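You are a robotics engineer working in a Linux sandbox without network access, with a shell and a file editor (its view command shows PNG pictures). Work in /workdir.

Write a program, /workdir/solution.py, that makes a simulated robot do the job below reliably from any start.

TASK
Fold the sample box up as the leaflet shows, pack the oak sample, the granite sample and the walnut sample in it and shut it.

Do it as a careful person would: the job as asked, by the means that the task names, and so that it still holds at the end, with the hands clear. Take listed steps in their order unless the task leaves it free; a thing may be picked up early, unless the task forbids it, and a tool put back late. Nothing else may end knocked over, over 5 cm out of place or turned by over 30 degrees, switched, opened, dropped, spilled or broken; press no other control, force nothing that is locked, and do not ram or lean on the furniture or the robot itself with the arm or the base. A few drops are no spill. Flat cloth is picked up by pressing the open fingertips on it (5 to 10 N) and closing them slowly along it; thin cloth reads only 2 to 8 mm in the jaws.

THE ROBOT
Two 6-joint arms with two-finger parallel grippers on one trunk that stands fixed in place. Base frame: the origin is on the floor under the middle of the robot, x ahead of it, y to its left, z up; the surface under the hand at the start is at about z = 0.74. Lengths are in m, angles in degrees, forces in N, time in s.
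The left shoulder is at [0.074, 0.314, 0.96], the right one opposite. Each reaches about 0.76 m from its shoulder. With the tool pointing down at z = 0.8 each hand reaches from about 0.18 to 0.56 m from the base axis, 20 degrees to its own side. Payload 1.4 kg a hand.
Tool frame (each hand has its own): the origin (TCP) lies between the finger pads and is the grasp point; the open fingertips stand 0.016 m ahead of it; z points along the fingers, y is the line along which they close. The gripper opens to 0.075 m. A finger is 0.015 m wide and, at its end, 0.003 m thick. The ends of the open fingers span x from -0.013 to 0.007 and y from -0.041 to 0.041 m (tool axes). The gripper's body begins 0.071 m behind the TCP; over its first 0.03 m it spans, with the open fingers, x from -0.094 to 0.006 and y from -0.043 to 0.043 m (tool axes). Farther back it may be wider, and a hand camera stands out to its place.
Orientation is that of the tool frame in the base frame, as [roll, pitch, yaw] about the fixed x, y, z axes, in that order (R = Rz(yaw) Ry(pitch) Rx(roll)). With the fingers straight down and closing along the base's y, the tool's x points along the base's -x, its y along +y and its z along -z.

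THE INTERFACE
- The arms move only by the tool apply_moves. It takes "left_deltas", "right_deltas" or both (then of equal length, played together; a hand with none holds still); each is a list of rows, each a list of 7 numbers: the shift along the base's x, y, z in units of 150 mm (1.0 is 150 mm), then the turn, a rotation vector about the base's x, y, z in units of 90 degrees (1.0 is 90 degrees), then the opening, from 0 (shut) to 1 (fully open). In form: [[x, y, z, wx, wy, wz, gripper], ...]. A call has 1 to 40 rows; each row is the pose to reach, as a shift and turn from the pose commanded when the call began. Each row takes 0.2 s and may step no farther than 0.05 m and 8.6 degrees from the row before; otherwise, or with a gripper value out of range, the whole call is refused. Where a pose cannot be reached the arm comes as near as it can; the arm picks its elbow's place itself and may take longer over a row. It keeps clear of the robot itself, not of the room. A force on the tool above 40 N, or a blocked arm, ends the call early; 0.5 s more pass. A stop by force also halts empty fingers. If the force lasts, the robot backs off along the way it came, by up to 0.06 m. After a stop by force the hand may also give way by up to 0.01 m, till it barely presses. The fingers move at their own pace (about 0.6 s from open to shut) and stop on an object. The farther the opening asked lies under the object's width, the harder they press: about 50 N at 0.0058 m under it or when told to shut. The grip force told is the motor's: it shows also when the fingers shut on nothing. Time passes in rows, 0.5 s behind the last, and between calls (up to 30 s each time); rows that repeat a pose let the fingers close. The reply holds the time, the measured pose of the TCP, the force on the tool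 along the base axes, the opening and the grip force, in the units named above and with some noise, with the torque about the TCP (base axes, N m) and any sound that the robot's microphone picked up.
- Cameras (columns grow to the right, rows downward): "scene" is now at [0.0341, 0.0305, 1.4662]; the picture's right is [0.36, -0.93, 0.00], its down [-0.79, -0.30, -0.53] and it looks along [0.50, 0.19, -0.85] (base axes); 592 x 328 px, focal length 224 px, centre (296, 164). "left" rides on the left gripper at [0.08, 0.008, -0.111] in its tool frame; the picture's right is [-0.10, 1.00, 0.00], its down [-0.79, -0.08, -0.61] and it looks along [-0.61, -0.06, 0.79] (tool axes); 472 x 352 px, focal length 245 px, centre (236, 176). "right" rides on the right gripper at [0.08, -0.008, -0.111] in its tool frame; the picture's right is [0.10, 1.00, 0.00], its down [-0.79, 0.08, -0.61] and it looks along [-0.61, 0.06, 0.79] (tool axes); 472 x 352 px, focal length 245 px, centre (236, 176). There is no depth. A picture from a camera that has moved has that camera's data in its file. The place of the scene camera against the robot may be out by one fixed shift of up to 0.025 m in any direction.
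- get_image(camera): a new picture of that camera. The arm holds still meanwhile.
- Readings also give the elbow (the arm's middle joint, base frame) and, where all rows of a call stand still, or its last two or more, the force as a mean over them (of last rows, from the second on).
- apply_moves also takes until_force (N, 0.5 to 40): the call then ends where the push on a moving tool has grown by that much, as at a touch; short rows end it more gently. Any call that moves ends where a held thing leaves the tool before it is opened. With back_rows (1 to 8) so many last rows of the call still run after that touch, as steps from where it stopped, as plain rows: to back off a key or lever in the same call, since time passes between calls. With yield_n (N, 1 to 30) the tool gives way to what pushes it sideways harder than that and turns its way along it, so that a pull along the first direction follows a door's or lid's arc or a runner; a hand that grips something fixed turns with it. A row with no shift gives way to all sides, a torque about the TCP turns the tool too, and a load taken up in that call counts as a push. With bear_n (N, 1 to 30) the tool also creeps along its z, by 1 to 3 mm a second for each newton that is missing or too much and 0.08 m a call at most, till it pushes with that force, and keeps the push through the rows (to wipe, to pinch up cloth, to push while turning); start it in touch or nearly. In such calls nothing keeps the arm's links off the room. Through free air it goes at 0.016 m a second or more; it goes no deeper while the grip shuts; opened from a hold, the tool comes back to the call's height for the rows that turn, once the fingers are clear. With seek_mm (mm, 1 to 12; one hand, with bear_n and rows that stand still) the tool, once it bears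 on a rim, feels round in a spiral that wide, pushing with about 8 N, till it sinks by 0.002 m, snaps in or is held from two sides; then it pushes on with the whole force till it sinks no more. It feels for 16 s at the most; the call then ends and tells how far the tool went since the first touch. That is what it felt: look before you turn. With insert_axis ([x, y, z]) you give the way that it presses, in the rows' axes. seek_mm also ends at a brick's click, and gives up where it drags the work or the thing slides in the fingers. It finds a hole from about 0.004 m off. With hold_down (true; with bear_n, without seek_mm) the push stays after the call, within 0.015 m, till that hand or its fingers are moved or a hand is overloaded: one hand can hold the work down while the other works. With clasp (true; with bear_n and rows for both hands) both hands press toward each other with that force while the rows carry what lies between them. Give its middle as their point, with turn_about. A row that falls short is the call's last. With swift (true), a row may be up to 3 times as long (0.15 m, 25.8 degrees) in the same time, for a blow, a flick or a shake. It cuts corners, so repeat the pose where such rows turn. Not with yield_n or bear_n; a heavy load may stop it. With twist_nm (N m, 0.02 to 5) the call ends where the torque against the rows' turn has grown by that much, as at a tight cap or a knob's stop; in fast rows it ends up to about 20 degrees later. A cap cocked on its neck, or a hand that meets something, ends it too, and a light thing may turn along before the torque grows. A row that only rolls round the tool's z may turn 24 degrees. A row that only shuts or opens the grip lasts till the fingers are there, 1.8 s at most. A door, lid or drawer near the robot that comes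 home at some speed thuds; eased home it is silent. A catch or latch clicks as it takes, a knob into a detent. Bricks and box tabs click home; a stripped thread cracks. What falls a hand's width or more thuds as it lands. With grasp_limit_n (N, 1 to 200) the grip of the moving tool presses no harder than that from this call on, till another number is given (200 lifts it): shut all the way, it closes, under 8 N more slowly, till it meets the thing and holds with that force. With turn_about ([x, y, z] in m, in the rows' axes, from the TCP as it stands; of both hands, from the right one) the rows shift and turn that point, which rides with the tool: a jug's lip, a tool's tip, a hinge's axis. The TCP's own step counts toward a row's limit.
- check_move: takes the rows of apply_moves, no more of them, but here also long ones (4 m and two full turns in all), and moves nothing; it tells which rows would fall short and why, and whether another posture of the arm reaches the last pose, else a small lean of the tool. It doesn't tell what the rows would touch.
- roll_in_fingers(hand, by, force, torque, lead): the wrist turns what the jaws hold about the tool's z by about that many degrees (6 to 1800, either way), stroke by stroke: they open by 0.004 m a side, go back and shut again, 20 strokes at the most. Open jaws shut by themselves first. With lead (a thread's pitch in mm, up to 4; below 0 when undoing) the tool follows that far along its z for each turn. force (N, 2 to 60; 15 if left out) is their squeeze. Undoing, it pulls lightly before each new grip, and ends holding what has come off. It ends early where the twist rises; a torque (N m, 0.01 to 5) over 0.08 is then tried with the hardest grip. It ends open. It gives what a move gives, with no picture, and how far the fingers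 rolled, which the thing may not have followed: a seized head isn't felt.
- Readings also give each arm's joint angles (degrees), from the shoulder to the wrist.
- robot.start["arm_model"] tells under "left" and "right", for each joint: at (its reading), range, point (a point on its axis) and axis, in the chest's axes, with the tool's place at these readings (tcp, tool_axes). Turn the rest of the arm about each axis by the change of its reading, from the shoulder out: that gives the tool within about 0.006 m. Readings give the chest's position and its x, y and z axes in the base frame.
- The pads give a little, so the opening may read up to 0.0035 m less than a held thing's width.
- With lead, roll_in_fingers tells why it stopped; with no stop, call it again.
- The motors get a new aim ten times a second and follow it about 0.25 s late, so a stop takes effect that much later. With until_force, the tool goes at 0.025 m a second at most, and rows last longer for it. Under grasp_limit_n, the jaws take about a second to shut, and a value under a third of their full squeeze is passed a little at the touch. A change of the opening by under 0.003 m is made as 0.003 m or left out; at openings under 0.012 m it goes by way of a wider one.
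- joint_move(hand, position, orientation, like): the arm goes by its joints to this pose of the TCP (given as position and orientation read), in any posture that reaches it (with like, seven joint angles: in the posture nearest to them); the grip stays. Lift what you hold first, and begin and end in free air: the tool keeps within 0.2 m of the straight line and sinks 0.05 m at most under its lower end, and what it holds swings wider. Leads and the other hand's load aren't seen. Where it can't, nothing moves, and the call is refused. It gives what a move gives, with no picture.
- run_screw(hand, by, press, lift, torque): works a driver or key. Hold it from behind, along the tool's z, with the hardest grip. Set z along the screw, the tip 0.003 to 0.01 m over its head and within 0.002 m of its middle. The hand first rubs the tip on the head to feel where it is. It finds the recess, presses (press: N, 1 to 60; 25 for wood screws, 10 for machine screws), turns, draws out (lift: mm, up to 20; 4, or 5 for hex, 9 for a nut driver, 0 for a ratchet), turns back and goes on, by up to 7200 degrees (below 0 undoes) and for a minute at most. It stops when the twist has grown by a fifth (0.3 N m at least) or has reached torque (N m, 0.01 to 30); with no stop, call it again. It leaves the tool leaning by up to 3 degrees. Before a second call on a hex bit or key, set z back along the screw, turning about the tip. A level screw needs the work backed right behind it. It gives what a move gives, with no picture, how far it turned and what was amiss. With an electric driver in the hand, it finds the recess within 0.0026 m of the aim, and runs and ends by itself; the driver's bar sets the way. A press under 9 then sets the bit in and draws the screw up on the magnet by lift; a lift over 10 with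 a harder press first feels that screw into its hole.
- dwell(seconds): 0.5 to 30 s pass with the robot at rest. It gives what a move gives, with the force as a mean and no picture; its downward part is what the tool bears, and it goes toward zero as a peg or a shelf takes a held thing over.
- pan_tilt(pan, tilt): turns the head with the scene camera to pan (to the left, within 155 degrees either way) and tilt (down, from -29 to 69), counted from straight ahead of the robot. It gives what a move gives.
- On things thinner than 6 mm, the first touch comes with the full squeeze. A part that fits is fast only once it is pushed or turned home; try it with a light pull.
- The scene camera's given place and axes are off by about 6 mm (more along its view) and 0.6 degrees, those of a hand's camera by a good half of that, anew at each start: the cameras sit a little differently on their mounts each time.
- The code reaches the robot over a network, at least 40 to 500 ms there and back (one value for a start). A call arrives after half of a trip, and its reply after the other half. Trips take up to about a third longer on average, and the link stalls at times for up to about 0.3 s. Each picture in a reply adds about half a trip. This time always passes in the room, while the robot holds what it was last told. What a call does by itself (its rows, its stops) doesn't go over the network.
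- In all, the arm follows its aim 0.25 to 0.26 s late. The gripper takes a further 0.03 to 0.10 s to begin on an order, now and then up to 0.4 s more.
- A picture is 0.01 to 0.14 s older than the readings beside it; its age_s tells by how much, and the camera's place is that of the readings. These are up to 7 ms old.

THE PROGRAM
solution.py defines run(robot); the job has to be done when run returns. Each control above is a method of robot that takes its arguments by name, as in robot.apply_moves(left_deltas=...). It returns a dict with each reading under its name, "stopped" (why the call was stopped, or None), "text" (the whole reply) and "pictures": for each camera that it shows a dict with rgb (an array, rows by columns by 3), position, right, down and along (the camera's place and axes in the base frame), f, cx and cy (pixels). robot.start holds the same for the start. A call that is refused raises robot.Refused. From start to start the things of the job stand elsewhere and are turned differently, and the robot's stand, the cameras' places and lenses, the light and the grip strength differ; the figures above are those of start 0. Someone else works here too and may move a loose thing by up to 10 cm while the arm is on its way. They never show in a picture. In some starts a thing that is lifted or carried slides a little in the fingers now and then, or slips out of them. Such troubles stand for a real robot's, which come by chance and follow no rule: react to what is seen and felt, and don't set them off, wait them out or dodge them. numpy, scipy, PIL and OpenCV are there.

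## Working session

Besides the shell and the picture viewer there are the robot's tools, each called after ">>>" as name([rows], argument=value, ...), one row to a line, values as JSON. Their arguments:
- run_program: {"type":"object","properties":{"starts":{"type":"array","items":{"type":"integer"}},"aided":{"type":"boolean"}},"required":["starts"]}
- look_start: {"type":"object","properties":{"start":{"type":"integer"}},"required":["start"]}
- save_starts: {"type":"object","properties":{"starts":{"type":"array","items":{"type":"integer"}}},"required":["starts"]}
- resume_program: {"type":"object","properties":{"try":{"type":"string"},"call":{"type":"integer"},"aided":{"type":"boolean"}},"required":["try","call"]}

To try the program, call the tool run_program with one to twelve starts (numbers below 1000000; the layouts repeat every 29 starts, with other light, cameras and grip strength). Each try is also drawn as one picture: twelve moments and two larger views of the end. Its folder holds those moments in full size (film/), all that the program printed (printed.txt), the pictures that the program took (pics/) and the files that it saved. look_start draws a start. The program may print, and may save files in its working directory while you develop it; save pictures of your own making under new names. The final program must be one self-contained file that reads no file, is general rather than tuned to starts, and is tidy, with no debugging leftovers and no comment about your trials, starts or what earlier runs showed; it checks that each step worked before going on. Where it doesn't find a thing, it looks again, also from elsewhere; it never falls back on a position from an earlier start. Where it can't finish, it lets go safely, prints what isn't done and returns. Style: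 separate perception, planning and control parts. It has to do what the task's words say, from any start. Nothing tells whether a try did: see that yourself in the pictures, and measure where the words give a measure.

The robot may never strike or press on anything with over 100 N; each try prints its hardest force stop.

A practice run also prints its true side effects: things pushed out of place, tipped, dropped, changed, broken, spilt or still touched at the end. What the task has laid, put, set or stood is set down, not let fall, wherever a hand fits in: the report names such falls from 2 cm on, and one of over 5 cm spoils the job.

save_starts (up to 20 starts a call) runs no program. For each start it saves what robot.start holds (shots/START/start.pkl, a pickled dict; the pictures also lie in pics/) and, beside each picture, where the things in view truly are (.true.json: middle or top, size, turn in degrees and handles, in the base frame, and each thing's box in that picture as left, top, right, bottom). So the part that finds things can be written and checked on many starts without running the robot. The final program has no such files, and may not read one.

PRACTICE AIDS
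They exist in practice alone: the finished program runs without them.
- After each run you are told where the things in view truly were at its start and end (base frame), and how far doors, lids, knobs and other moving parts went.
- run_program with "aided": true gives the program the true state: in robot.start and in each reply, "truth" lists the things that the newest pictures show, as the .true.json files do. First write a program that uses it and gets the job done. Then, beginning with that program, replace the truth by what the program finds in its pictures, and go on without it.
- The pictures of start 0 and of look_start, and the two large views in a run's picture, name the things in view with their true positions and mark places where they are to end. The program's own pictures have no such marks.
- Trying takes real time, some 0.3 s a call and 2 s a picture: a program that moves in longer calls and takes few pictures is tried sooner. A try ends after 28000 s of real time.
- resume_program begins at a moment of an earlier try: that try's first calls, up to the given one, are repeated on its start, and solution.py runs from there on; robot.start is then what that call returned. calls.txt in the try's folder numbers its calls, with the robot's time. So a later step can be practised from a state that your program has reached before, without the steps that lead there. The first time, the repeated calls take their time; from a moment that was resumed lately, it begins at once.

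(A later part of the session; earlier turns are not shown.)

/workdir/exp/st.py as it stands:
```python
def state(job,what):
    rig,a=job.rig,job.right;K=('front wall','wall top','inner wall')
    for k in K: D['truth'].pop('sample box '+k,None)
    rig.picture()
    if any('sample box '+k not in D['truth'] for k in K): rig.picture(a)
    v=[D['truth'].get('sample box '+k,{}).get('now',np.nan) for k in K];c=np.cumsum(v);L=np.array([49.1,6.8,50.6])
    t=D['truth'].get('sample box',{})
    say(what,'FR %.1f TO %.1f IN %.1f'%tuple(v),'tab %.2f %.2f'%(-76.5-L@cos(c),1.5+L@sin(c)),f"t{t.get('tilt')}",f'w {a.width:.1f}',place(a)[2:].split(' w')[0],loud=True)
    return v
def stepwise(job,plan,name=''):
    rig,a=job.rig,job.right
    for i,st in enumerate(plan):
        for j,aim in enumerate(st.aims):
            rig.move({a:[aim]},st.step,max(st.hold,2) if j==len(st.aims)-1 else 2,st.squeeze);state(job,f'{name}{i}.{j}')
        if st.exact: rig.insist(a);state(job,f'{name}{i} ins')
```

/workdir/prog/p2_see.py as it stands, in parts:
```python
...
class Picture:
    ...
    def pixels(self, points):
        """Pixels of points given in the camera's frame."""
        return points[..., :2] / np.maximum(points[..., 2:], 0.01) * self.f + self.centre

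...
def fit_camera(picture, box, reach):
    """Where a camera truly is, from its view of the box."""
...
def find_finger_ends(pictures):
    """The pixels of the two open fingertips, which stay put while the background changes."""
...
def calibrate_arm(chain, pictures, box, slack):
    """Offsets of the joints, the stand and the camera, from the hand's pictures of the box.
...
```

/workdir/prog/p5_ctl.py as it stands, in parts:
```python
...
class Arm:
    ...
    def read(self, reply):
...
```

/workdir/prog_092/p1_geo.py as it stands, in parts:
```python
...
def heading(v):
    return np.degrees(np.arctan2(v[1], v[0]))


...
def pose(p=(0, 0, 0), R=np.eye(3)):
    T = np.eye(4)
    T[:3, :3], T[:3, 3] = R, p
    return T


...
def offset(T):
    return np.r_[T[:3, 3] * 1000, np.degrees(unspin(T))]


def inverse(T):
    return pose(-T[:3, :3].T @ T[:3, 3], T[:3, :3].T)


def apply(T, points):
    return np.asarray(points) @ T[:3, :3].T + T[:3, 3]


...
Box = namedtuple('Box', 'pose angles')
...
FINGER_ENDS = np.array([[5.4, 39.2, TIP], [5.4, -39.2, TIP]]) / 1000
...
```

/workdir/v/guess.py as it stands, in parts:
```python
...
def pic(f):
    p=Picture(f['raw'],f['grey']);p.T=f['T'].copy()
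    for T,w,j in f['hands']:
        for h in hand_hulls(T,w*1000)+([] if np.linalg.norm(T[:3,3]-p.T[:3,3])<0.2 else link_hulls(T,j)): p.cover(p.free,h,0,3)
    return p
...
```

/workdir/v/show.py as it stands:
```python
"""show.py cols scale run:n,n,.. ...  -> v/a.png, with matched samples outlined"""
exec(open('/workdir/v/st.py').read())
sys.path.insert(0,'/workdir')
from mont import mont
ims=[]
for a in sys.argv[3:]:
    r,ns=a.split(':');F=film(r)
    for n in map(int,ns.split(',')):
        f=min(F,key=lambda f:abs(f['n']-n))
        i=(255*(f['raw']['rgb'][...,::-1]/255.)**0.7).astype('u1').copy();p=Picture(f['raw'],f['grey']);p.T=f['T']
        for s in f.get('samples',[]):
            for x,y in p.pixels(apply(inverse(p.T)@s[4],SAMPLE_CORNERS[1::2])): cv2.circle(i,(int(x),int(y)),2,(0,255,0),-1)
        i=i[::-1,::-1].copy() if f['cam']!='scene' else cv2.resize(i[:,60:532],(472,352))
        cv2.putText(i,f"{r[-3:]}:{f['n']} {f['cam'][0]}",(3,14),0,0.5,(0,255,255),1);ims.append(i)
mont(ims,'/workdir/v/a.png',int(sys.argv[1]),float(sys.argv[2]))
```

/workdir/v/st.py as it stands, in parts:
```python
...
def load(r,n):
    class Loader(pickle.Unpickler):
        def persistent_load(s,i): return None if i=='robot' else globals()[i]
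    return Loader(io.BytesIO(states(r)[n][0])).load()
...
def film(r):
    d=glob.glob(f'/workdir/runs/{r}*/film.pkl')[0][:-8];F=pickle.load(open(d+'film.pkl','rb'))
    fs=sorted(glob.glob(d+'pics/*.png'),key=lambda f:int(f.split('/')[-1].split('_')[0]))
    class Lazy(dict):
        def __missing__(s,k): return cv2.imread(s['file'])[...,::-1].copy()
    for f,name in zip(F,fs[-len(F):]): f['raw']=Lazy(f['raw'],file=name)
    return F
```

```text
truly, at the end (base frame, m): sample box middle [0.374, -0.258, 0.742], turned -112.0 degrees; oak sample middle [0.586, 0.134, 0.758], turned 170.0 degrees; sample box inside top [0.375, -0.259, 0.743], turned -112.0 degrees; granite sample middle [0.568, 0.029, 0.758], turned 170.0 degrees; walnut sample middle [0.55, -0.075, 0.758], turned 170.0 degrees; sample box right side middle [0.326, -0.375, 0.742], turned to 0.0 degrees (shut 90.0, open 0.0); sample box right front ear middle [0.232, -0.337, 0.742], turned to -0.0 degrees (shut 90.0, open 0.0); sample box right back ear middle [0.42, -0.413, 0.741], turned to 0.0 degrees (shut 90.0, open 0.0); orange work t-shirt middle [0.337, 0.073, 0.751], its own corners (two of the hem, then the upper outer ends) [[0.292, 0.23, 0.749], [0.384, 0.23, 0.75], [0.437, 0.128, 0.75], [0.236, 0.128, 0.75]], the middle of its top edge [0.337, 0.256, 0.742], 28% lying open; sample box front wall middle [0.28, -0.22, 0.742], turned to -0.0 degrees (shut 90.0, open 0.0); sample box wall top middle [0.254, -0.21, 0.742], turned to -0.0 degrees (shut 90.0, open 0.0); sample box right lid wing middle [0.516, -0.441, 0.742], turned to 0.0 degrees (shut 90.0, open 0.0); sample box back wall middle [0.468, -0.296, 0.741], turned to 0.0 degrees (shut 90.0, open 0.0); sample box inner wall middle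 [0.229, -0.2, 0.742], turned to -0.0 degrees (shut 90.0, open 0.0); sample box lid middle [0.557, -0.332, 0.742], turned to 0.0 degrees (shut 90.0, open 0.0); sample box left side middle [0.421, -0.141, 0.742], turned to 0.0 degrees (shut 90.0, open 0.0)
truly, parts that move: sample box front wall turns from 90 (shut) to 0 (open) degrees: -0 at the start, -0 to -0 on the way, -0 at the end; sample box wall top turns from 90 (shut) to 0 (open) degrees: -0 at the start, -0 to -0 on the way, -0 at the end; sample box inner wall turns from 90 (shut) to 0 (open) degrees: -0 at the start, -0 to -0 on the way, -0 at the end; sample box left front ear turns from 90 (shut) to 0 (open) degrees: 2 at the start, 2 to 2 on the way, 2 at the end; sample box left side turns from 90 (shut) to 0 (open) degrees: 0 at the start, 0 to 0 on the way, 0 at the end; sample box right front ear turns from 90 (shut) to 0 (open) degrees: -0 at the start, -0 to -0 on the way, -0 at the end; sample box back wall turns from 90 (shut) to 0 (open) degrees: 0 at the start, 0 to 0 on the way, 0 at the end; sample box right side turns from 90 (shut) to 0 (open) degrees: 0 at the start, 0 to 0 on the way, 0 at the end
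[25] calibration 10 None
[27] TROUBLE the right hand sees the blank unclearly ['get_ready:1841']
[27] GAVE UP in 0 the right hand sees the blank unclearly
0@0 42s

start 123: the program ran to its end; ended at 245 s after 128 calls; force stops 2, the hardest at 40 N; side effects: sample box right side is still touched; picture: runs/099_start123/film.png
truly, at the start (base frame, m): sample box middle [0.418, -0.229, 0.742], turned -114.0 degrees; oak sample middle [0.651, 0.146, 0.758], turned -179.0 degrees; sample box inside top [0.419, -0.23, 0.744], turned -114.0 degrees; granite sample middle [0.654, 0.04, 0.758], turned -179.0 degrees; walnut sample middle [0.656, -0.066, 0.758], turned -179.0 degrees; sample box front wall middle [0.325, -0.189, 0.742], turned to -0.1 degrees (shut 90.0, open 0.0); sample box wall top middle [0.3, -0.177, 0.742], turned to -0.0 degrees (shut 90.0, open 0.0); sample box right front ear middle [0.273, -0.304, 0.742], turned to -0.0 degrees (shut 90.0, open 0.0); sample box inner wall middle [0.275, -0.166, 0.742], turned to -0.0 degrees (shut 90.0, open 0.0); sample box right side middle [0.367, -0.345, 0.742], turned to 0.0 degrees (shut 90.0, open 0.0); sample box left front ear middle [0.375, -0.073, 0.744], turned to 1.0 degrees (shut 90.0, open 0.0); sample box back wall middle [0.511, -0.27, 0.742], turned to 0.0 degrees (shut 90.0, open 0.0); sample box left side middle [0.469, -0.114, 0.743], turned to 0.0 degrees (shut 90.0, open 0.0); sample box right back ear middle [0.459, -0.385, 0.742], turned to 0.1 degrees (shut 90.0, open 0.0); sample box left back ear middle [0.561, -0.155, 0.743], turned to -0.0 degrees (shut 90.0, open 0.0); sample box lid middle [0.598, -0.309, 0.742], turned to 0.0 degrees (shut 90.0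, open 0.0)
truly, at the end (base frame, m): sample box middle [0.431, -0.227, 0.742], turned -113.0 degrees; oak sample middle [0.651, 0.146, 0.758], turned -179.0 degrees; sample box inside top [0.433, -0.228, 0.744], turned -113.0 degrees; granite sample middle [0.654, 0.04, 0.758], turned -179.0 degrees; walnut sample middle [0.656, -0.066, 0.758], turned -179.0 degrees; sample box right side middle [0.391, -0.321, 0.767], turned to 89.1 degrees (shut 90.0, open 0.0); sample box right back ear middle [0.483, -0.361, 0.767], turned to 0.1 degrees (shut 90.0, open 0.0); sample box back wall middle [0.524, -0.267, 0.742], turned to -0.2 degrees (shut 90.0, open 0.0); sample box right front ear middle [0.297, -0.28, 0.767], turned to -0.0 degrees (shut 90.0, open 0.0); sample box front wall middle [0.338, -0.187, 0.743], turned to 0.1 degrees (shut 90.0, open 0.0); sample box wall top middle [0.312, -0.176, 0.743], turned to 0.0 degrees (shut 90.0, open 0.0); sample box lid middle [0.612, -0.305, 0.742], turned to 0.1 degrees (shut 90.0, open 0.0); sample box inner wall middle [0.287, -0.165, 0.743], turned to -0.0 degrees (shut 90.0, open 0.0); sample box left side middle [0.481, -0.111, 0.743], turned to 1.2 degrees (shut 90.0, open 0.0); sample box left back ear middle [0.573, -0.152, 0.743], turned to 0.4 degrees (shut 90.0, open 0.0); sample box left lid wing middle [0.661, -0.2, 0.742], turned to 0.1 degrees (shut 90.0, open 0.0)
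truly, parts that move: sample box front wall turns from 90 (shut) to 0 (open) degrees: -0.1 at the start, -0.1 to 0.2 on the way, 0.1 at the end; sample box wall top turns from 90 (shut) to 0 (open) degrees: -0 at the start, -0 to -0 on the way, 0 at the end; sample box right front ear turns from 90 (shut) to 0 (open) degrees: -0 at the start, -0 to -0 on the way, -0 at the end; sample box inner wall turns from 90 (shut) to 0 (open) degrees: -0 at the start, -0 to -0 on the way, -0 at the end; sample box right side turns from 90 (shut) to 0 (open) degrees: 0 at the start, 0 to 89.1 on the way, 89.1 at the end; sample box left front ear turns from 90 (shut) to 0 (open) degrees: 1 at the start, 1 to 2 on the way, 2 at the end; sample box back wall turns from 90 (shut) to 0 (open) degrees: 0 at the start, -0.2 to 0 on the way, -0.2 at the end; sample box left side turns from 90 (shut) to 0 (open) degrees: 0 at the start, 0 to 1.8 on the way, 1.2 at the end
[57] says: stopped in row 9 (right hand): the force on the tool passed its limit at 40 N (the readings are from after the stop); the commanded pose is now the measured one
[74] says: stopped in row 8 (right hand): the force on the tool passed its limit at 40 N (the readings are from after the stop); the commanded pose is now the measured one
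[121] variant 2 point [381. -24. 740.] edge -0.086 0.29400000000000004
[127] taken shirt [438.  74.] box [ 432. -214.] -113.0 ear 2.0 r [ 1.  1. -0.] [-1. -0.  3.] l [-4. -3.  1.] [-1.  0. -0.] 1026s
[129] LATE in 1
0@0 1@27 1119s

start 130: the program ran to its end; ended at 148 s after 86 calls; force stops 0; side effects: sample box right side is still touched; picture: runs/099_start130/film.png
truly, at the start (base frame, m): sample box middle [0.374, -0.258, 0.742], turned -112.0 degrees; oak sample middle [0.586, 0.134, 0.758], turned 170.0 degrees; sample box inside top [0.375, -0.259, 0.743], turned -112.0 degrees; granite sample middle [0.568, 0.029, 0.758], turned 170.0 degrees; walnut sample middle [0.55, -0.075, 0.758], turned 170.0 degrees; sample box front wall middle [0.28, -0.22, 0.742], turned to -0.0 degrees (shut 90.0, open 0.0); sample box wall top middle [0.254, -0.21, 0.742], turned to -0.0 degrees (shut 90.0, open 0.0); sample box inner wall middle [0.229, -0.2, 0.742], turned to -0.0 degrees (shut 90.0, open 0.0); sample box right front ear middle [0.232, -0.337, 0.742], turned to -0.0 degrees (shut 90.0, open 0.0); sample box right side middle [0.326, -0.375, 0.742], turned to 0.0 degrees (shut 90.0, open 0.0); sample box left front ear middle [0.326, -0.103, 0.743], turned to 2.0 degrees (shut 90.0, open 0.0); sample box left side middle [0.421, -0.141, 0.742], turned to 0.0 degrees (shut 90.0, open 0.0); sample box back wall middle [0.468, -0.296, 0.741], turned to 0.0 degrees (shut 90.0, open 0.0); sample box right back ear middle [0.42, -0.413, 0.741], turned to 0.0 degrees (shut 90.0, open 0.0); sample box left back ear middle [0.514, -0.179, 0.742], turned to 0.0 degrees (shut 90.0, open 0.0); orange work t-shirt middle [0.337, 0.073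, 0.751], its own corners (two of the hem, then the upper outer ends) [[0.292, 0.23, 0.749], [0.384, 0.23, 0.75], [0.437, 0.128, 0.75], [0.236, 0.128, 0.75]], the middle of its top edge [0.337, 0.256, 0.742], 28% lying open
truly, at the end (base frame, m): sample box middle [0.38, -0.38, 0.742], turned -112.0 degrees; oak sample middle [0.586, 0.134, 0.758], turned 170.0 degrees; sample box inside top [0.381, -0.381, 0.743], turned -112.0 degrees; granite sample middle [0.568, 0.029, 0.758], turned 170.0 degrees; walnut sample middle [0.55, -0.075, 0.758], turned 170.0 degrees; sample box right side middle [0.342, -0.475, 0.766], turned to 88.4 degrees (shut 90.0, open 0.0); sample box right back ear middle [0.435, -0.512, 0.766], turned to 0.3 degrees (shut 90.0, open 0.0); orange work t-shirt middle [0.333, 0.065, 0.751], its own corners (two of the hem, then the upper outer ends) [[0.295, 0.223, 0.748], [0.385, 0.22, 0.75], [0.435, 0.116, 0.75], [0.236, 0.124, 0.75]], the middle of its top edge [0.34, 0.247, 0.742], 27% lying open; sample box back wall middle [0.474, -0.418, 0.742], turned to -0.0 degrees (shut 90.0, open 0.0); sample box right front ear middle [0.247, -0.437, 0.766], turned to 0.0 degrees (shut 90.0, open 0.0); sample box front wall middle [0.286, -0.342, 0.742], turned to 0.0 degrees (shut 90.0, open 0.0); sample box right lid wing middle [0.523, -0.562, 0.742], turned to 0.0 degrees (shut 90.0, open 0.0); sample box wall top middle [0.26, -0.332, 0.742], turned to -0.0 degrees (shut 90.0, open 0.0); sample box lid middle [0.563, -0.453, 0.742], turned to 0.0 degrees (shut 90.0, open 0.0); sample box left front ear middle [0.331, -0.225, 0.742], turned to 0.5 degrees (shut 90.0, open 0.0); sample box inner wall middle [0.234, -0.322, 0.742], turned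 to -0.0 degrees (shut 90.0, open 0.0)
truly, parts that move: sample box front wall turns from 90 (shut) to 0 (open) degrees: -0 at the start, -0 to 0.1 on the way, 0 at the end; sample box wall top turns from 90 (shut) to 0 (open) degrees: -0 at the start, -0.1 to -0 on the way, -0 at the end; sample box inner wall turns from 90 (shut) to 0 (open) degrees: -0 at the start, -0 to -0 on the way, -0 at the end; sample box right front ear turns from 90 (shut) to 0 (open) degrees: -0 at the start, -0 to -0 on the way, 0 at the end; sample box right side turns from 90 (shut) to 0 (open) degrees: 0 at the start, 0 to 89.3 on the way, 88.4 at the end; sample box left front ear turns from 90 (shut) to 0 (open) degrees: 2 at the start, -11.9 to 2.1 on the way, 0.5 at the end; sample box left side turns from 90 (shut) to 0 (open) degrees: 0 at the start, -0.7 to 0 on the way, -0.7 at the end; sample box back wall turns from 90 (shut) to 0 (open) degrees: 0 at the start, -0.1 to 2.6 on the way, -0 at the end
[63] variant 0 point [306.3 -66.7 740. ] edge -0.08199999999999999 0.182
[69] taken shirt [337.  73.] box [ 374. -260.] -112.0 ear 1.8 r [1. 2. 0.] [-0. -0.  3.] l [-2. -4.  0.] [ 1.  0. -0.] 248s
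[74] pinned shirt [337.  72.] box [ 374. -260.] -112.0 ear 2.1 r [1. 2. 0.] [-1. -0.  2.] l [-7.  3. -5.] [-1.  0. 26.] 323s
[76] pull25 shirt [337.  72.] box [ 374. -269.] -112.0 ear 0.8 r [-1. 15.  1.] [-4.  6.  1.] l [-7.  3. -5.] [-1.  1. 26.] 371s
[78] pull50 shirt [337.  71.] box [ 373. -275.] -112.0 ear -7.5 r [-3. 30.  4.] [-6. 10.  2.] l [-7.  3. -5.] [-1.  0. 26.] 414s
[80] pull75 shirt [335.  65.] box [ 373. -285.] -111.0 ear -11.9 r [-4. 42.  4.] [-4. 11.  4.] l [-7.  1. -5.] [ 1.  0. 25.] 470s
[82] pull100 shirt [335.  64.] box [ 379. -359.] -112.0 ear 0.5 r [-2.  4.  1.] [-4.  2.  1.] l [-6.  1. -5.] [ 0. -1. 26.] 532s
[84] unpinned shirt [333.  65.] box [ 379. -360.] -112.0 ear 0.5 r [-2.  2.  1.] [-4.  2.  2.] l [-1. -0.  1.] [-0.  0. -3.] 607s
[86] further shirt [333.  65.] box [ 380. -380.] -112.0 ear 0.5 r [-2.  5.  1.] [-4.  4.  1.] l [-2. -1.  1.] [-0. -0. -2.] 614s
[86] LATE in 1
0@0 1@27 614s

start 152: the program ran to its end; ended at 239 s after 105 calls; force stops 0; side effects: sample box right side is still touched; work tee is still touched; picture: runs/099_start152/film.png
truly, at the start (base frame, m): sample box middle [0.418, -0.229, 0.742], turned -114.0 degrees; oak sample middle [0.651, 0.146, 0.758], turned -179.0 degrees; sample box inside top [0.419, -0.23, 0.744], turned -114.0 degrees; granite sample middle [0.654, 0.04, 0.758], turned -179.0 degrees; walnut sample middle [0.656, -0.066, 0.758], turned -179.0 degrees; sample box front wall middle [0.325, -0.189, 0.742], turned to -0.1 degrees (shut 90.0, open 0.0); sample box wall top middle [0.3, -0.177, 0.742], turned to -0.0 degrees (shut 90.0, open 0.0); sample box inner wall middle [0.275, -0.166, 0.742], turned to -0.0 degrees (shut 90.0, open 0.0); sample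 box right front ear middle [0.273, -0.304, 0.742], turned to -0.0 degrees (shut 90.0, open 0.0); sample box right side middle [0.367, -0.345, 0.742], turned to 0.0 degrees (shut 90.0, open 0.0); sample box left front ear middle [0.375, -0.073, 0.744], turned to 1.0 degrees (shut 90.0, open 0.0); sample box left side middle [0.469, -0.114, 0.743], turned to 0.0 degrees (shut 90.0, open 0.0); sample box back wall middle [0.511, -0.27, 0.742], turned to 0.0 degrees (shut 90.0, open 0.0); sample box right back ear middle [0.459, -0.385, 0.742], turned to 0.1 degrees (shut 90.0, open 0.0); sample box left back ear middle [0.561, -0.155, 0.743], turned to -0.0 degrees (shut 90.0, open 0.0); sample box lid middle [0.598, -0.309, 0.742], turned to 0.0 degrees (shut 90.0, open 0.0)
truly, at the end (base frame, m): sample box middle [0.439, -0.249, 0.748], turned -111.0 degrees; oak sample middle [0.651, 0.146, 0.758], turned -179.0 degrees; sample box inside top [0.441, -0.25, 0.749], turned -111.0 degrees; granite sample middle [0.654, 0.04, 0.758], turned -179.0 degrees; walnut sample middle [0.656, -0.066, 0.758], turned -179.0 degrees; sample box right side middle [0.402, -0.348, 0.772], turned to 79.8 degrees (shut 90.0, open 0.0); sample box right back ear middle [0.496, -0.385, 0.765], turned to -0.4 degrees (shut 90.0, open 0.0); orange work t-shirt middle [0.438, 0.063, 0.751], its own corners (two of the hem, then the upper outer ends) [[0.388, 0.22, 0.747], [0.478, 0.223, 0.749], [0.535, 0.123, 0.75], [0.335, 0.114, 0.75]], the middle of its top edge [0.43, 0.245, 0.742], 28% lying open; sample box right front ear middle [0.307, -0.312, 0.779], turned to -0.7 degrees (shut 90.0, open 0.0); sample box back wall middle [0.533, -0.285, 0.742], turned to 2.5 degrees (shut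 90.0, open 0.0); sample box left side middle [0.484, -0.131, 0.748], turned to -0.7 degrees (shut 90.0, open 0.0); sample box right lid wing middle [0.584, -0.429, 0.742], turned to 0.1 degrees (shut 90.0, open 0.0); sample box front wall middle [0.345, -0.212, 0.753], turned to -4.1 degrees (shut 90.0, open 0.0); sample box wall top middle [0.319, -0.202, 0.753], turned to 0.0 degrees (shut 90.0, open 0.0); sample box lid middle [0.623, -0.32, 0.741], turned to 1.5 degrees (shut 90.0, open 0.0); sample box inner wall middle [0.293, -0.193, 0.753], turned to 0.0 degrees (shut 90.0, open 0.0)
truly, parts that move: sample box front wall turns from 90 (shut) to 0 (open) degrees: -0.1 at the start, -4.1 to 0.2 on the way, -4.1 at the end; sample box wall top turns from 90 (shut) to 0 (open) degrees: -0 at the start, -0 to -0 on the way, 0 at the end; sample box inner wall turns from 90 (shut) to 0 (open) degrees: -0 at the start, -0 to -0 on the way, 0 at the end; sample box right front ear turns from 90 (shut) to 0 (open) degrees: -0 at the start, -0.8 to -0 on the way, -0.7 at the end; sample box right side turns from 90 (shut) to 0 (open) degrees: 0 at the start, 0 to 89.4 on the way, 79.8 at the end; sample box left front ear turns from 90 (shut) to 0 (open) degrees: 1 at the start, 1 to 2.2 on the way, 2.2 at the end; sample box left side turns from 90 (shut) to 0 (open) degrees: 0 at the start, -0.7 to 2 on the way, -0.7 at the end; sample box back wall turns from 90 (shut) to 0 (open) degrees: 0 at the start, 0 to 2.5 on the way, 2.5 at the end
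[87] variant 1 point [380.5 -15.7 740. ] edge -0.08199999999999999 0.29400000000000004
[93] taken shirt [438.  77.] box [ 433. -206.] -112.0 ear 2.2 r [-1.  1. -3.] [-1. -0.  3.] l [-2. -3.  0.] [ 1.  0. -1.] 769s
[98] pinned shirt [438.  76.] box [ 433. -206.] -112.0 ear 2.2 r [-1.  1. -3.] [0. 1. 2.] l [-6.  3. -4.] [-1.  1. 27.] 888s
[100] pull25 shirt [438.  75.] box [ 434. -221.] -112.0 ear 2.2 r [-2.  9. -2.] [-5.  3.  2.] l [-6.  3. -4.] [-0.  2. 26.] 946s
[102] pull50 shirt [438.  75.] box [ 435. -227.] -111.0 ear 2.2 r [-2. 24. -1.] [-6.  7.  1.] l [-6.  2. -4.] [-2.  0. 27.] 1005s
[104] pull75 shirt [438.  73.] box [ 436. -232.] -111.0 ear 2.2 r [-2. 40.  0.] [-7. 10.  1.] l [-6. -0. -4.] [-0.  0. 25.] 1080s
[106] LATE in 1
0@0 1@27 1140s
```

```bash
cd /workdir; for s in 116 174 152; do echo == $s; sed -n '/STEP 1/,/variant\|TROUBLE/p' runs/099_start$s/log.txt | grep -v "r tip" | cut -c1-130 | head -28; done; echo; sed -n '/STEP 1/,/variant\|TROUBLE/p' runs/099_start116/log.txt | grep "r tip" | head -7; cat v/st.py; cat v/guess.py | head -30
```

```text
== 116
[25] STEP 1 folding up the far side 35s
[25] pinch ('side', -1) 0->50 anchor 18
[28]   hover 90 0.98 [ 0.   0.1 -0.3]
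[37]   track 355 0.87 0.3s
[37] look at 0.399 -0.077 -7 off [0.1 0.9] 0.1 t0 FE+ -0/2 S- 9/9
[37] pinch ('side', -1) 0->50 anchor 18
[40]   hover 83 0.89 [ 1.1 -1.3 -0.4]
[49]   track 334 0.85 0.3s
[49] look at 0.399 -0.077 -7 off [0.4 0.8] 0.1 t0 S- 18/20
[49] pinch ('side', -1) 18->69 anchor 23
[52]   hover 85 0.92 [ 1.4 -0.9 -0.3]
[61]   track 320 0.83 0.3s
[61] look at 0.401 -0.071 -7 off [0.  0.6] 0.4 t0 S- 24/26
[61] pinch ('side', -1) 24->132 anchor 25
[64]   hover 84 0.88 [ 1.2 -0.9 -0.4]
[73]   track 340 0.78 0.6s
[73] look at 0.405 -0.058 -6 off [1.3 1.7] 0.6 t0 S- 51/52
[73] pinch ('side', -1) 51->132 anchor 39
[76]   hover 79 0.92 [ 0.5 -1.4 -0.2]
[85]   track 171 0.37 0.6s
[88]   track 223 0.71 0.2s
[88] search at 0.405 -0.074 -3 off [  0.1 -13.7] 4.0 t0 S- 87/68 FE- 7/-0 BE- -16/-0
[94]   track 203 0.42 0.8s
[97]   track 220 0.70 0.2s
[97] search at 0.405 -0.074 -3 off [  0. -14.] 4.0 t0 S- 88/68 FE- 7/-0 BE- -14/-0
[97] TROUBLE the box does not look as it should ['fold_far_side:2368', 'fold_flap:1915', 'look:1783']
== 174
[25] STEP 1 folding up the far side 39s
[25] pinch ('side', -1) 0->50 anchor 18
[28]   hover 81 0.98 [ 0.1  0.2 -0.1]
[37]   track 352 0.86 0.3s
[37] look at 0.399 -0.075 -7 off [-0.4  0.4] -0.0 t0 FE+ -0/2 S- 14/16
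[37] pinch ('side', -1) 14->64 anchor 23
[40]   hover 75 0.88 [ 1.7 -1.2 -0.2]
[49]   track 346 0.83 0.3s
[49] look at 0.401 -0.068 -7 off [0.1 1.7] 0.1 t0 S- 22/23
[49] pinch ('side', -1) 22->74 anchor 24
[52]   hover 75 0.87 [ 1.  -1.1 -0.2]
[61]   track 320 0.74 0.3s
[61] look at 0.404 -0.063 -7 off [1.7 1.4] 0.5 t0 S- 27/29
[61] pinch ('side', -1) 27->132 anchor 26
[64]   hover 77 0.88 [ 0.9 -1.2 -0.1]
[73]   track 141 0.32 0.7s
[76]   track 192 0.62 0.2s
[76] search at 0.405 -0.077 -2 off [  1.1 -17.3] 4.0 t0 S- 79/55 FE- 8/-0 BE- -8/0
[82]   track 228 0.54 0.6s
[82] look at 0.405 -0.064 -5 off [ 1.  -4.8] 1.3 t0 S- 62/55 FE- 5/-0
[82] variant 0 point [306.2  93.2 740. ] edge 0.066 0.23800000000000002
== 152
[27] STEP 1 folding up the far side 43s
[27] pinch ('side', -1) 0->50 anchor 18
[30]   hover 84 0.98 [-0.2  0.2 -0. ]
[39]   track 341 0.77 0.3s
[39] look at 0.410 -0.231 -24 off [-0.   1.2] 0.1 t0 S- 13/11
[39] pinch ('side', -1) 13->63 anchor 22
[42]   hover 77 0.92 [ 0.4 -1.  -0.2]
[51]   track 348 0.76 0.3s
[51] look at 0.415 -0.221 -24 off [0.3 1.2] -0.7 t0 S- 20/20
[51] pinch ('side', -1) 20->72 anchor 24
[54]   hover 79 0.92 [ 0.3 -1.5 -0.4]
[63]   track 362 0.79 0.3s
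[63] look at 0.420 -0.214 -23 off [-0.1  0.9] -0.3 t0 S- 26/26
[63] pinch ('side', -1) 26->132 anchor 26
[66]   hover 81 0.92 [ 0.5 -1.3 -0.3]
[75]   track 356 0.76 0.6s
[75] look at 0.430 -0.196 -23 off [0.3 1.1] 0.2 t0 S- 36/36
[75] pinch ('side', -1) 36->132 anchor 30
[78]   hover 73 0.87 [ 0.4 -1.5 -0.4]
[87]   track 357 0.78 0.6s
[87] look at 0.431 -0.197 -23 off [1.2 0.5] -0.7 t0 FE+ -0/2 S- 68/68
[87] variant 1 point [380.5 -15.7 740. ] edge -0.08199999999999999 0.29400000000000004

[29]     r tip [  -5 -123   -4] err [-4 -2 -5] [-1  0  0] F [ 3  2 26] w75/75 
[30]     r tip [  -3 -118   -3] err [-2 -1 -4] [-1  0  0] F [-1 -6 24] w67/55 
[31]     r tip [   0 -123   67] err [ 0 -3 -1] [-1  0  0] F [-1  1 -2] w75/75 
[41]     r tip [  -2 -126   -4] err [-3 -3 -4] [-2  0  0] F [ 1  3 26] w74/75 
[42]     r tip [  -1 -121   -3] err [-1 -3 -3] [-2  1  0] F [-1 -7 24] w64/55 
[43]     r tip [   0 -121   68] err [0 0 0] [0 1 0] F [-1 -1 -2] w75/75 
[53]     r tip [  -1 -121   -2] err [-2 -4 -5] [-1  0  0] F [ 1  1 24] w75/75 
"""load a checkpointed job offline"""
import pickle,glob,io,sys
for f in sorted(glob.glob('/workdir/prog/p*.py')): exec(open(f).read())
np.set_printoptions(precision=1,suppress=True,linewidth=170)
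def states(r): return pickle.load(open(glob.glob(f'/workdir/runs/{r}*/states.pkl')[0],'rb'))
def load(r,n):
    class Loader(pickle.Unpickler):
        def persistent_load(s,i): return None if i=='robot' else globals()[i]
    return Loader(io.BytesIO(states(r)[n][0])).load()
Bench.__new__.__defaults__=(0.3,0.5)

def film(r):
    d=glob.glob(f'/workdir/runs/{r}*/film.pkl')[0][:-8];F=pickle.load(open(d+'film.pkl','rb'))
    fs=sorted(glob.glob(d+'pics/*.png'),key=lambda f:int(f.split('/')[-1].split('_')[0]))
    class Lazy(dict):
        def __missing__(s,k): return cv2.imread(s['file'])[...,::-1].copy()
    for f,name in zip(F,fs[-len(F):]): f['raw']=Lazy(f['raw'],file=name)
    return F
exec(open('/workdir/v/st.py').read())
import re
ROLL={'front':90,'top':90,'inner':90,('side',1):91,('side',-1):91,('front ear',1):90,('front ear',-1):90}
def total(pictures,box):
    s=0
    for p in pictures:
        e=visible_edges(p,p.T,box,ALL_PANELS)
        st=contrast(p,e,np.arange(-1.5,1.6,0.75)).max(1,initial=0)
        cov=np.zeros_like(p.light)
        for c in corners(box): p.cover(cov,c,1)
        s=s+np.array([(np.clip(st,0,2)-0.8).sum(),(cov*p.card()).sum()/25])
    return s
def pic(f):
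    p=Picture(f['raw'],f['grey']);p.T=f['T'].copy()
    for T,w,j in f['hands']:
        for h in hand_hulls(T,w*1000)+([] if np.linalg.norm(T[:3,3]-p.T[:3,3])<0.2 else link_hulls(T,j)): p.cover(p.free,h,0,3)
    return p
if __name__=='__main__':
  for r in sys.argv[1:]:
    F=film(r);k=0
    for i,f in enumerate(F):
        tr=f.get('tracks',[])
        if f['step']==4 and len(tr)==2 and 'inner' in tr[0]['unsure'] and k<2:
            k+=1
            ps=[pic(F[i-1]),pic(f)];box=Box(*tr[0]['box']);T={t['name'][11:]:t.get('now') for g in F[i-1:i+1] for t in g['truth']}
            print(r,f['n'],[T.get(n) for n in ('front wall','wall top','inner wall')])
            for ang,un in (({'front':45,'top':45,'inner':5},{'front':(36,60),'inner':(-21,30)}),({'front':45,'top':50,'inner':60},{'front':(36,60),'inner':(30,75)}),(ROLL,{})):
                fit=track_box(ps,bent(box,ang),un)
                qs=[copy.copy(p) for p in ps]
                for q,c in zip(qs,fit.cameras): q.T=c
```

```bash
cd /workdir; sed -n 1,68p prog/p2_see.py; python3 v/show.py 3 1 099_start116:82,85,88 099_start101:6,8,11,13,16,18,20,23,25; ls runs/099_start101/pics | grep png | tr '\n' ' '
```

```text
# ---------------------------------------------------------------------------------------------
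# Perception
# ---------------------------------------------------------------------------------------------

class Picture:
    """A picture with its camera, its colours measured against grey, and what the arms hide."""

    def __init__(self, shot, grey=None):
        self.f, self.centre = shot['f'], np.array([shot['cx'], shot['cy']]) - 0.5
        self.T = from_axes(shot['position'], [shot['right'], shot['down'], shot['along']])
        self.spread = np.array([1.2] * 3 + [0.2] * 3)
        rgb = cv2.GaussianBlur(shot['rgb'].astype('f4'), (0, 0), 0.7) + 3
        self.light = np.log(rgb.mean(2))
        colour = np.log(rgb[..., :1] / rgb[..., 1:])
        if grey is None:
            bright = colour[self.light > np.percentile(self.light, 40)]
            low, high = np.percentile(bright[:, 1], [10, 35])
            grey = bright[(bright[:, 1] >= low) & (bright[:, 1] <= high)].mean(0)
        self.grey = grey
        self.red, self.warm = (colour - grey).transpose(2, 0, 1).copy()
        self.brown = np.maximum(self.warm - 5.5 * np.maximum(self.red - 0.4, 0), -0.1)
        self.free = np.ones_like(self.light)

    def error(self, true_camera):
        """The camera's shift in the base frame and its turn on its mount."""
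        return true_camera[:3, 3] - self.T[:3, 3], self.T[:3, :3].T @ true_camera[:3, :3]

    def correct(self, error):
        self.T = pose(error[0]) @ self.T @ pose(R=error[1])
        self.spread = np.array([2] * 3 + [0.2] * 3)

    def pixels(self, points):
        """Pixels of points given in the camera's frame."""
        return points[..., :2] / np.maximum(points[..., 2:], 0.01) * self.f + self.centre

    def rays(self, pixels):
        return np.c_[(pixels - self.centre) / self.f, np.ones(len(pixels))]

    def cover(self, image, points, value, grow=0):
        """Paints the convex hull of points of the base frame into an image of this size."""
        points = apply(inverse(self.T), points)
        if points[:, 2].max() > 0.02:
            hull = cv2.convexHull(np.round(self.pixels(points).clip(-9e3, 9e3)).astype('i4'))
            cv2.fillConvexPoly(image, hull, value)
            if grow:
                cv2.polylines(image, [hull], True, value, 2 * grow)

    def card(self):
        """1 where the colour is that of card, -1 where it is not, 0 where the view is barred."""
        return np.clip((self.brown - 0.26) / 0.12, -1, 1) * self.free

    def overhead(self, image, xs, ys, plane=pose([0, 0, TABLE])):
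        """An image of this size resampled on a grid in a plane; 0 outside the view."""
        R, origin = (inverse(self.T) @ plane)[:3, :2], apply(inverse(self.T), plane[:3, 3])
        points = origin + xs[:, None, None] * R[:, 0] + ys[:, None] * R[:, 1]
        at = self.pixels(points).clip(-9e3, 9e3).astype('f4')
        return cv2.remap(image.astype('f4'), at[..., 0], at[..., 1], cv2.INTER_LINEAR)


def read(image, pixels):
    return map_coordinates(image, [pixels[..., 1], pixels[..., 0]], order=1, mode='nearest')


def span(middle, half, step):
    return middle + step * np.arange(-round(half / step), round(half / step) + 1)


# --- the bench ---
000_left.png 000_right.png 000_scene.png 005_scene.png 007_right.png 010_right.png 012_right.png 015_right.png 017_right.png 020_right.png 022_right.png 025_right.png 027_right.png 030_right.png 034_scene.png 
```

View /workdir/v/a.png

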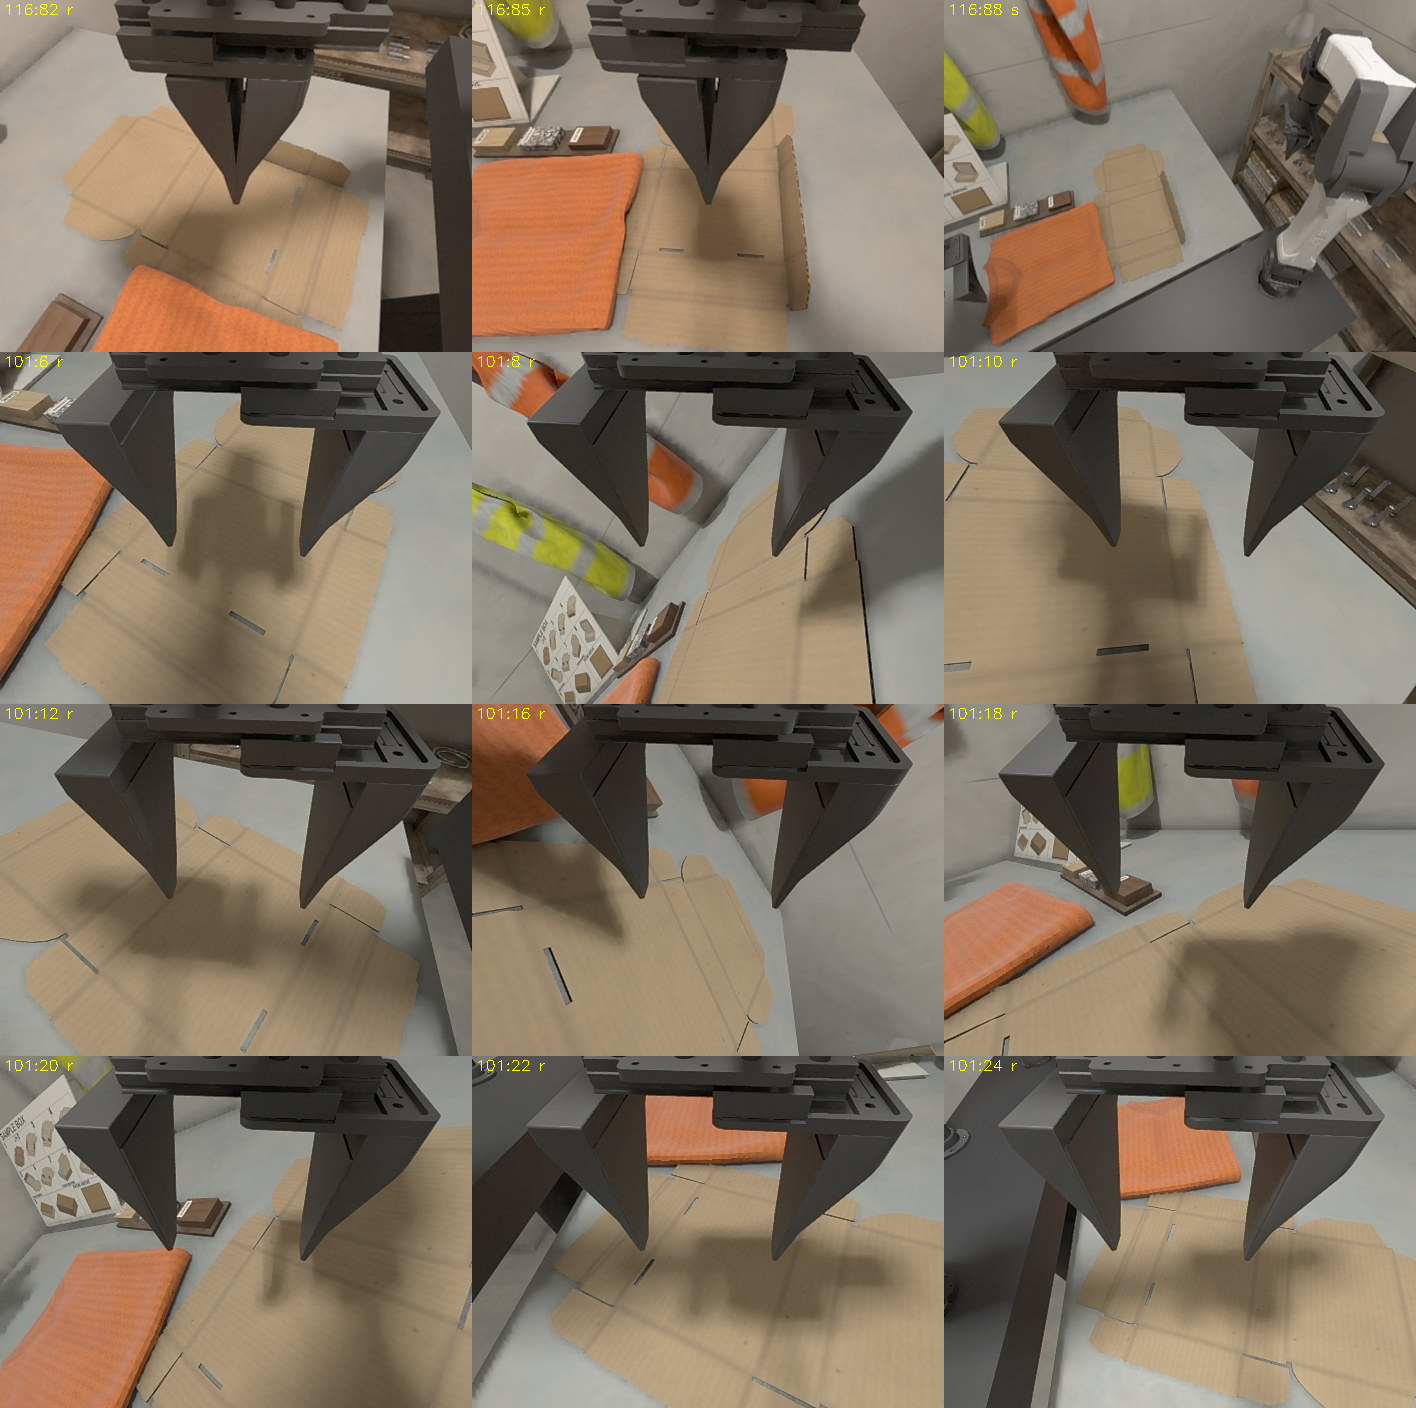

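```bash
cd /workdir; cat > v/cal.py <<'P'
exec(open('/workdir/v/guess.py').read().split("if __name__")[0])
r=sys.argv[1];F=film(r);job=load(r,0);box=Box(*[f for f in F if f['cam']=='right'][0]['box'])
ps=[]
for f in F:
    if f['cam']=='right' and f['step']==0:
        p=pic(f);p.q,p.mount=f['q'],f['mount'];ps.append(p)
        fit=fit_camera(p,box,80);print(f['n'],fit.found,round(fit.share,2),offset(inverse(p.T)@fit.cameras[0]))
print(box.pose[:2,3]*1000,heading(box.pose[:,0]),[t['centre'] for t in F[0]['truth'] if t['name']=='sample box'])
print(find_finger_ends(ps),ps[0].pixels(apply(inverse(ps[0].mount),FINGER_ENDS)))
_ls=least_squares
def least_squares(*a,**k):
    b=_ls(*a,**k);print(b.x);print(np.sqrt((b.fun[:-25].reshape(-1,6)**2).mean(1)),b.fun[-25:-21]);return b
print(calibrate_arm(job.right.nominal,ps,box,20) is not None)
P
python3 v/cal.py 099_start101; cat runs/099_start101/log.txt | head -5; python3 v/cal.py 099_start130
```

```text
6 91 0.82 [-26.2   5.7  -0.5   4.8   3.5  -0.9]
8 107 0.74 [ 7.6 -9.6 18.5 -2.   0.8  1.8]
10 68 0.52 [-22.1 -21.2 -33.7   1.2   2.3  -4. ]
12 132 0.94 [-5.5 14.6 12.2  2.6 -1.2 -4.4]
14 193 0.96 [-7.3 17.7 10.8  3.1 -1.3 -3.8]
16 80 0.38 [-11.6 -27.  -48.1   2.9   1.4  -3. ]
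18 100 0.65 [ -6.4 -16.8 -31.5   0.6   2.2   2.1]
20 83 0.86 [-10.5   6.9  -4.4   3.2   1.5   0.8]
22 123 0.88 [-13.6 -20.5  -3.6  -1.3   5.8   1. ]
24 159 0.89 [-17.1 -19.8  -3.3  -0.5   6.1   0.7]
[ 371.7 -274.2] -22.275689629832392 [[0.374, -0.258, 0.742]]
[[302.  156.8]
 [167.9 146.7]] [[300.1 151.3]
 [168.9 140. ]]
[ -0.1   0.1   0.6   3.9  -1.4  -3.8   0.9  -1.    0.1   0.2  -0.1  -0.   -1.2  -3.1   3.1   0.3   0.3   0.5 -21.3   9.3   0.6]
[0.5 1.3 7.2 0.4 0.8 3.6 1.2 0.5 0.2] [-0.2  0.2  0.3 -0.2]
True
[0] STEP 0 finding the blank 0s
[4]   track 268 0.89 0.1s
[4] search at 0.372 -0.274 -22 off [ -2.3 -16.2] -0.3 t0
[25] calibration 10 None
[27]   track 268 0.89 0.1s
6 114 0.82 [ 3.  16.3  2.   4.4  3.5 -2.5]
8 105 0.77 [ 17.7 -10.6  29.5   0.2   1.8   0.8]
10 71 0.63 [ -0.6 -31.2 -21.5  -1.2   3.1  -6.6]
12 170 0.95 [  4.5  -8.1 -10.1   1.5  -1.1  -5.8]
14 199 0.94 [ 5.8 -6.7 -8.8  1.9 -1.3 -5.4]
16 79 0.34 [-29.6 -39.3 -55.2  -3.7   5.6  -5.7]
18 93 0.82 [-4.8  5.1  5.   2.5  5.7  0.8]
20 61 0.82 [13.9  2.  22.   1.5  1.5 -0.6]
22 102 0.81 [-23.6  10.2  13.3  -1.2   6.4  -0.2]
24 131 0.87 [-18.2  11.7  11.   -0.8   6.2  -0.6]
[ 376.9 -239.7] -21.69128468544383 [[0.374, -0.258, 0.742]]
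[[303.1 151. ]
 [172.  139. ]] [[300.7 151.3]
 [169.4 140.2]]
[  0.1  -0.9   1.    4.3  -1.4  -4.    1.4   0.8  -2.2  -0.    0.1   0.   -1.6   0.   -0.5  -0.2   0.1  -0.3 -16.5 -23.8   0.3]
[0.8 0.8 9.3 0.8 0.7 1.9 1.1 0.6 0.6] [-0.5 -0.2  0.3  0.2]
True
```

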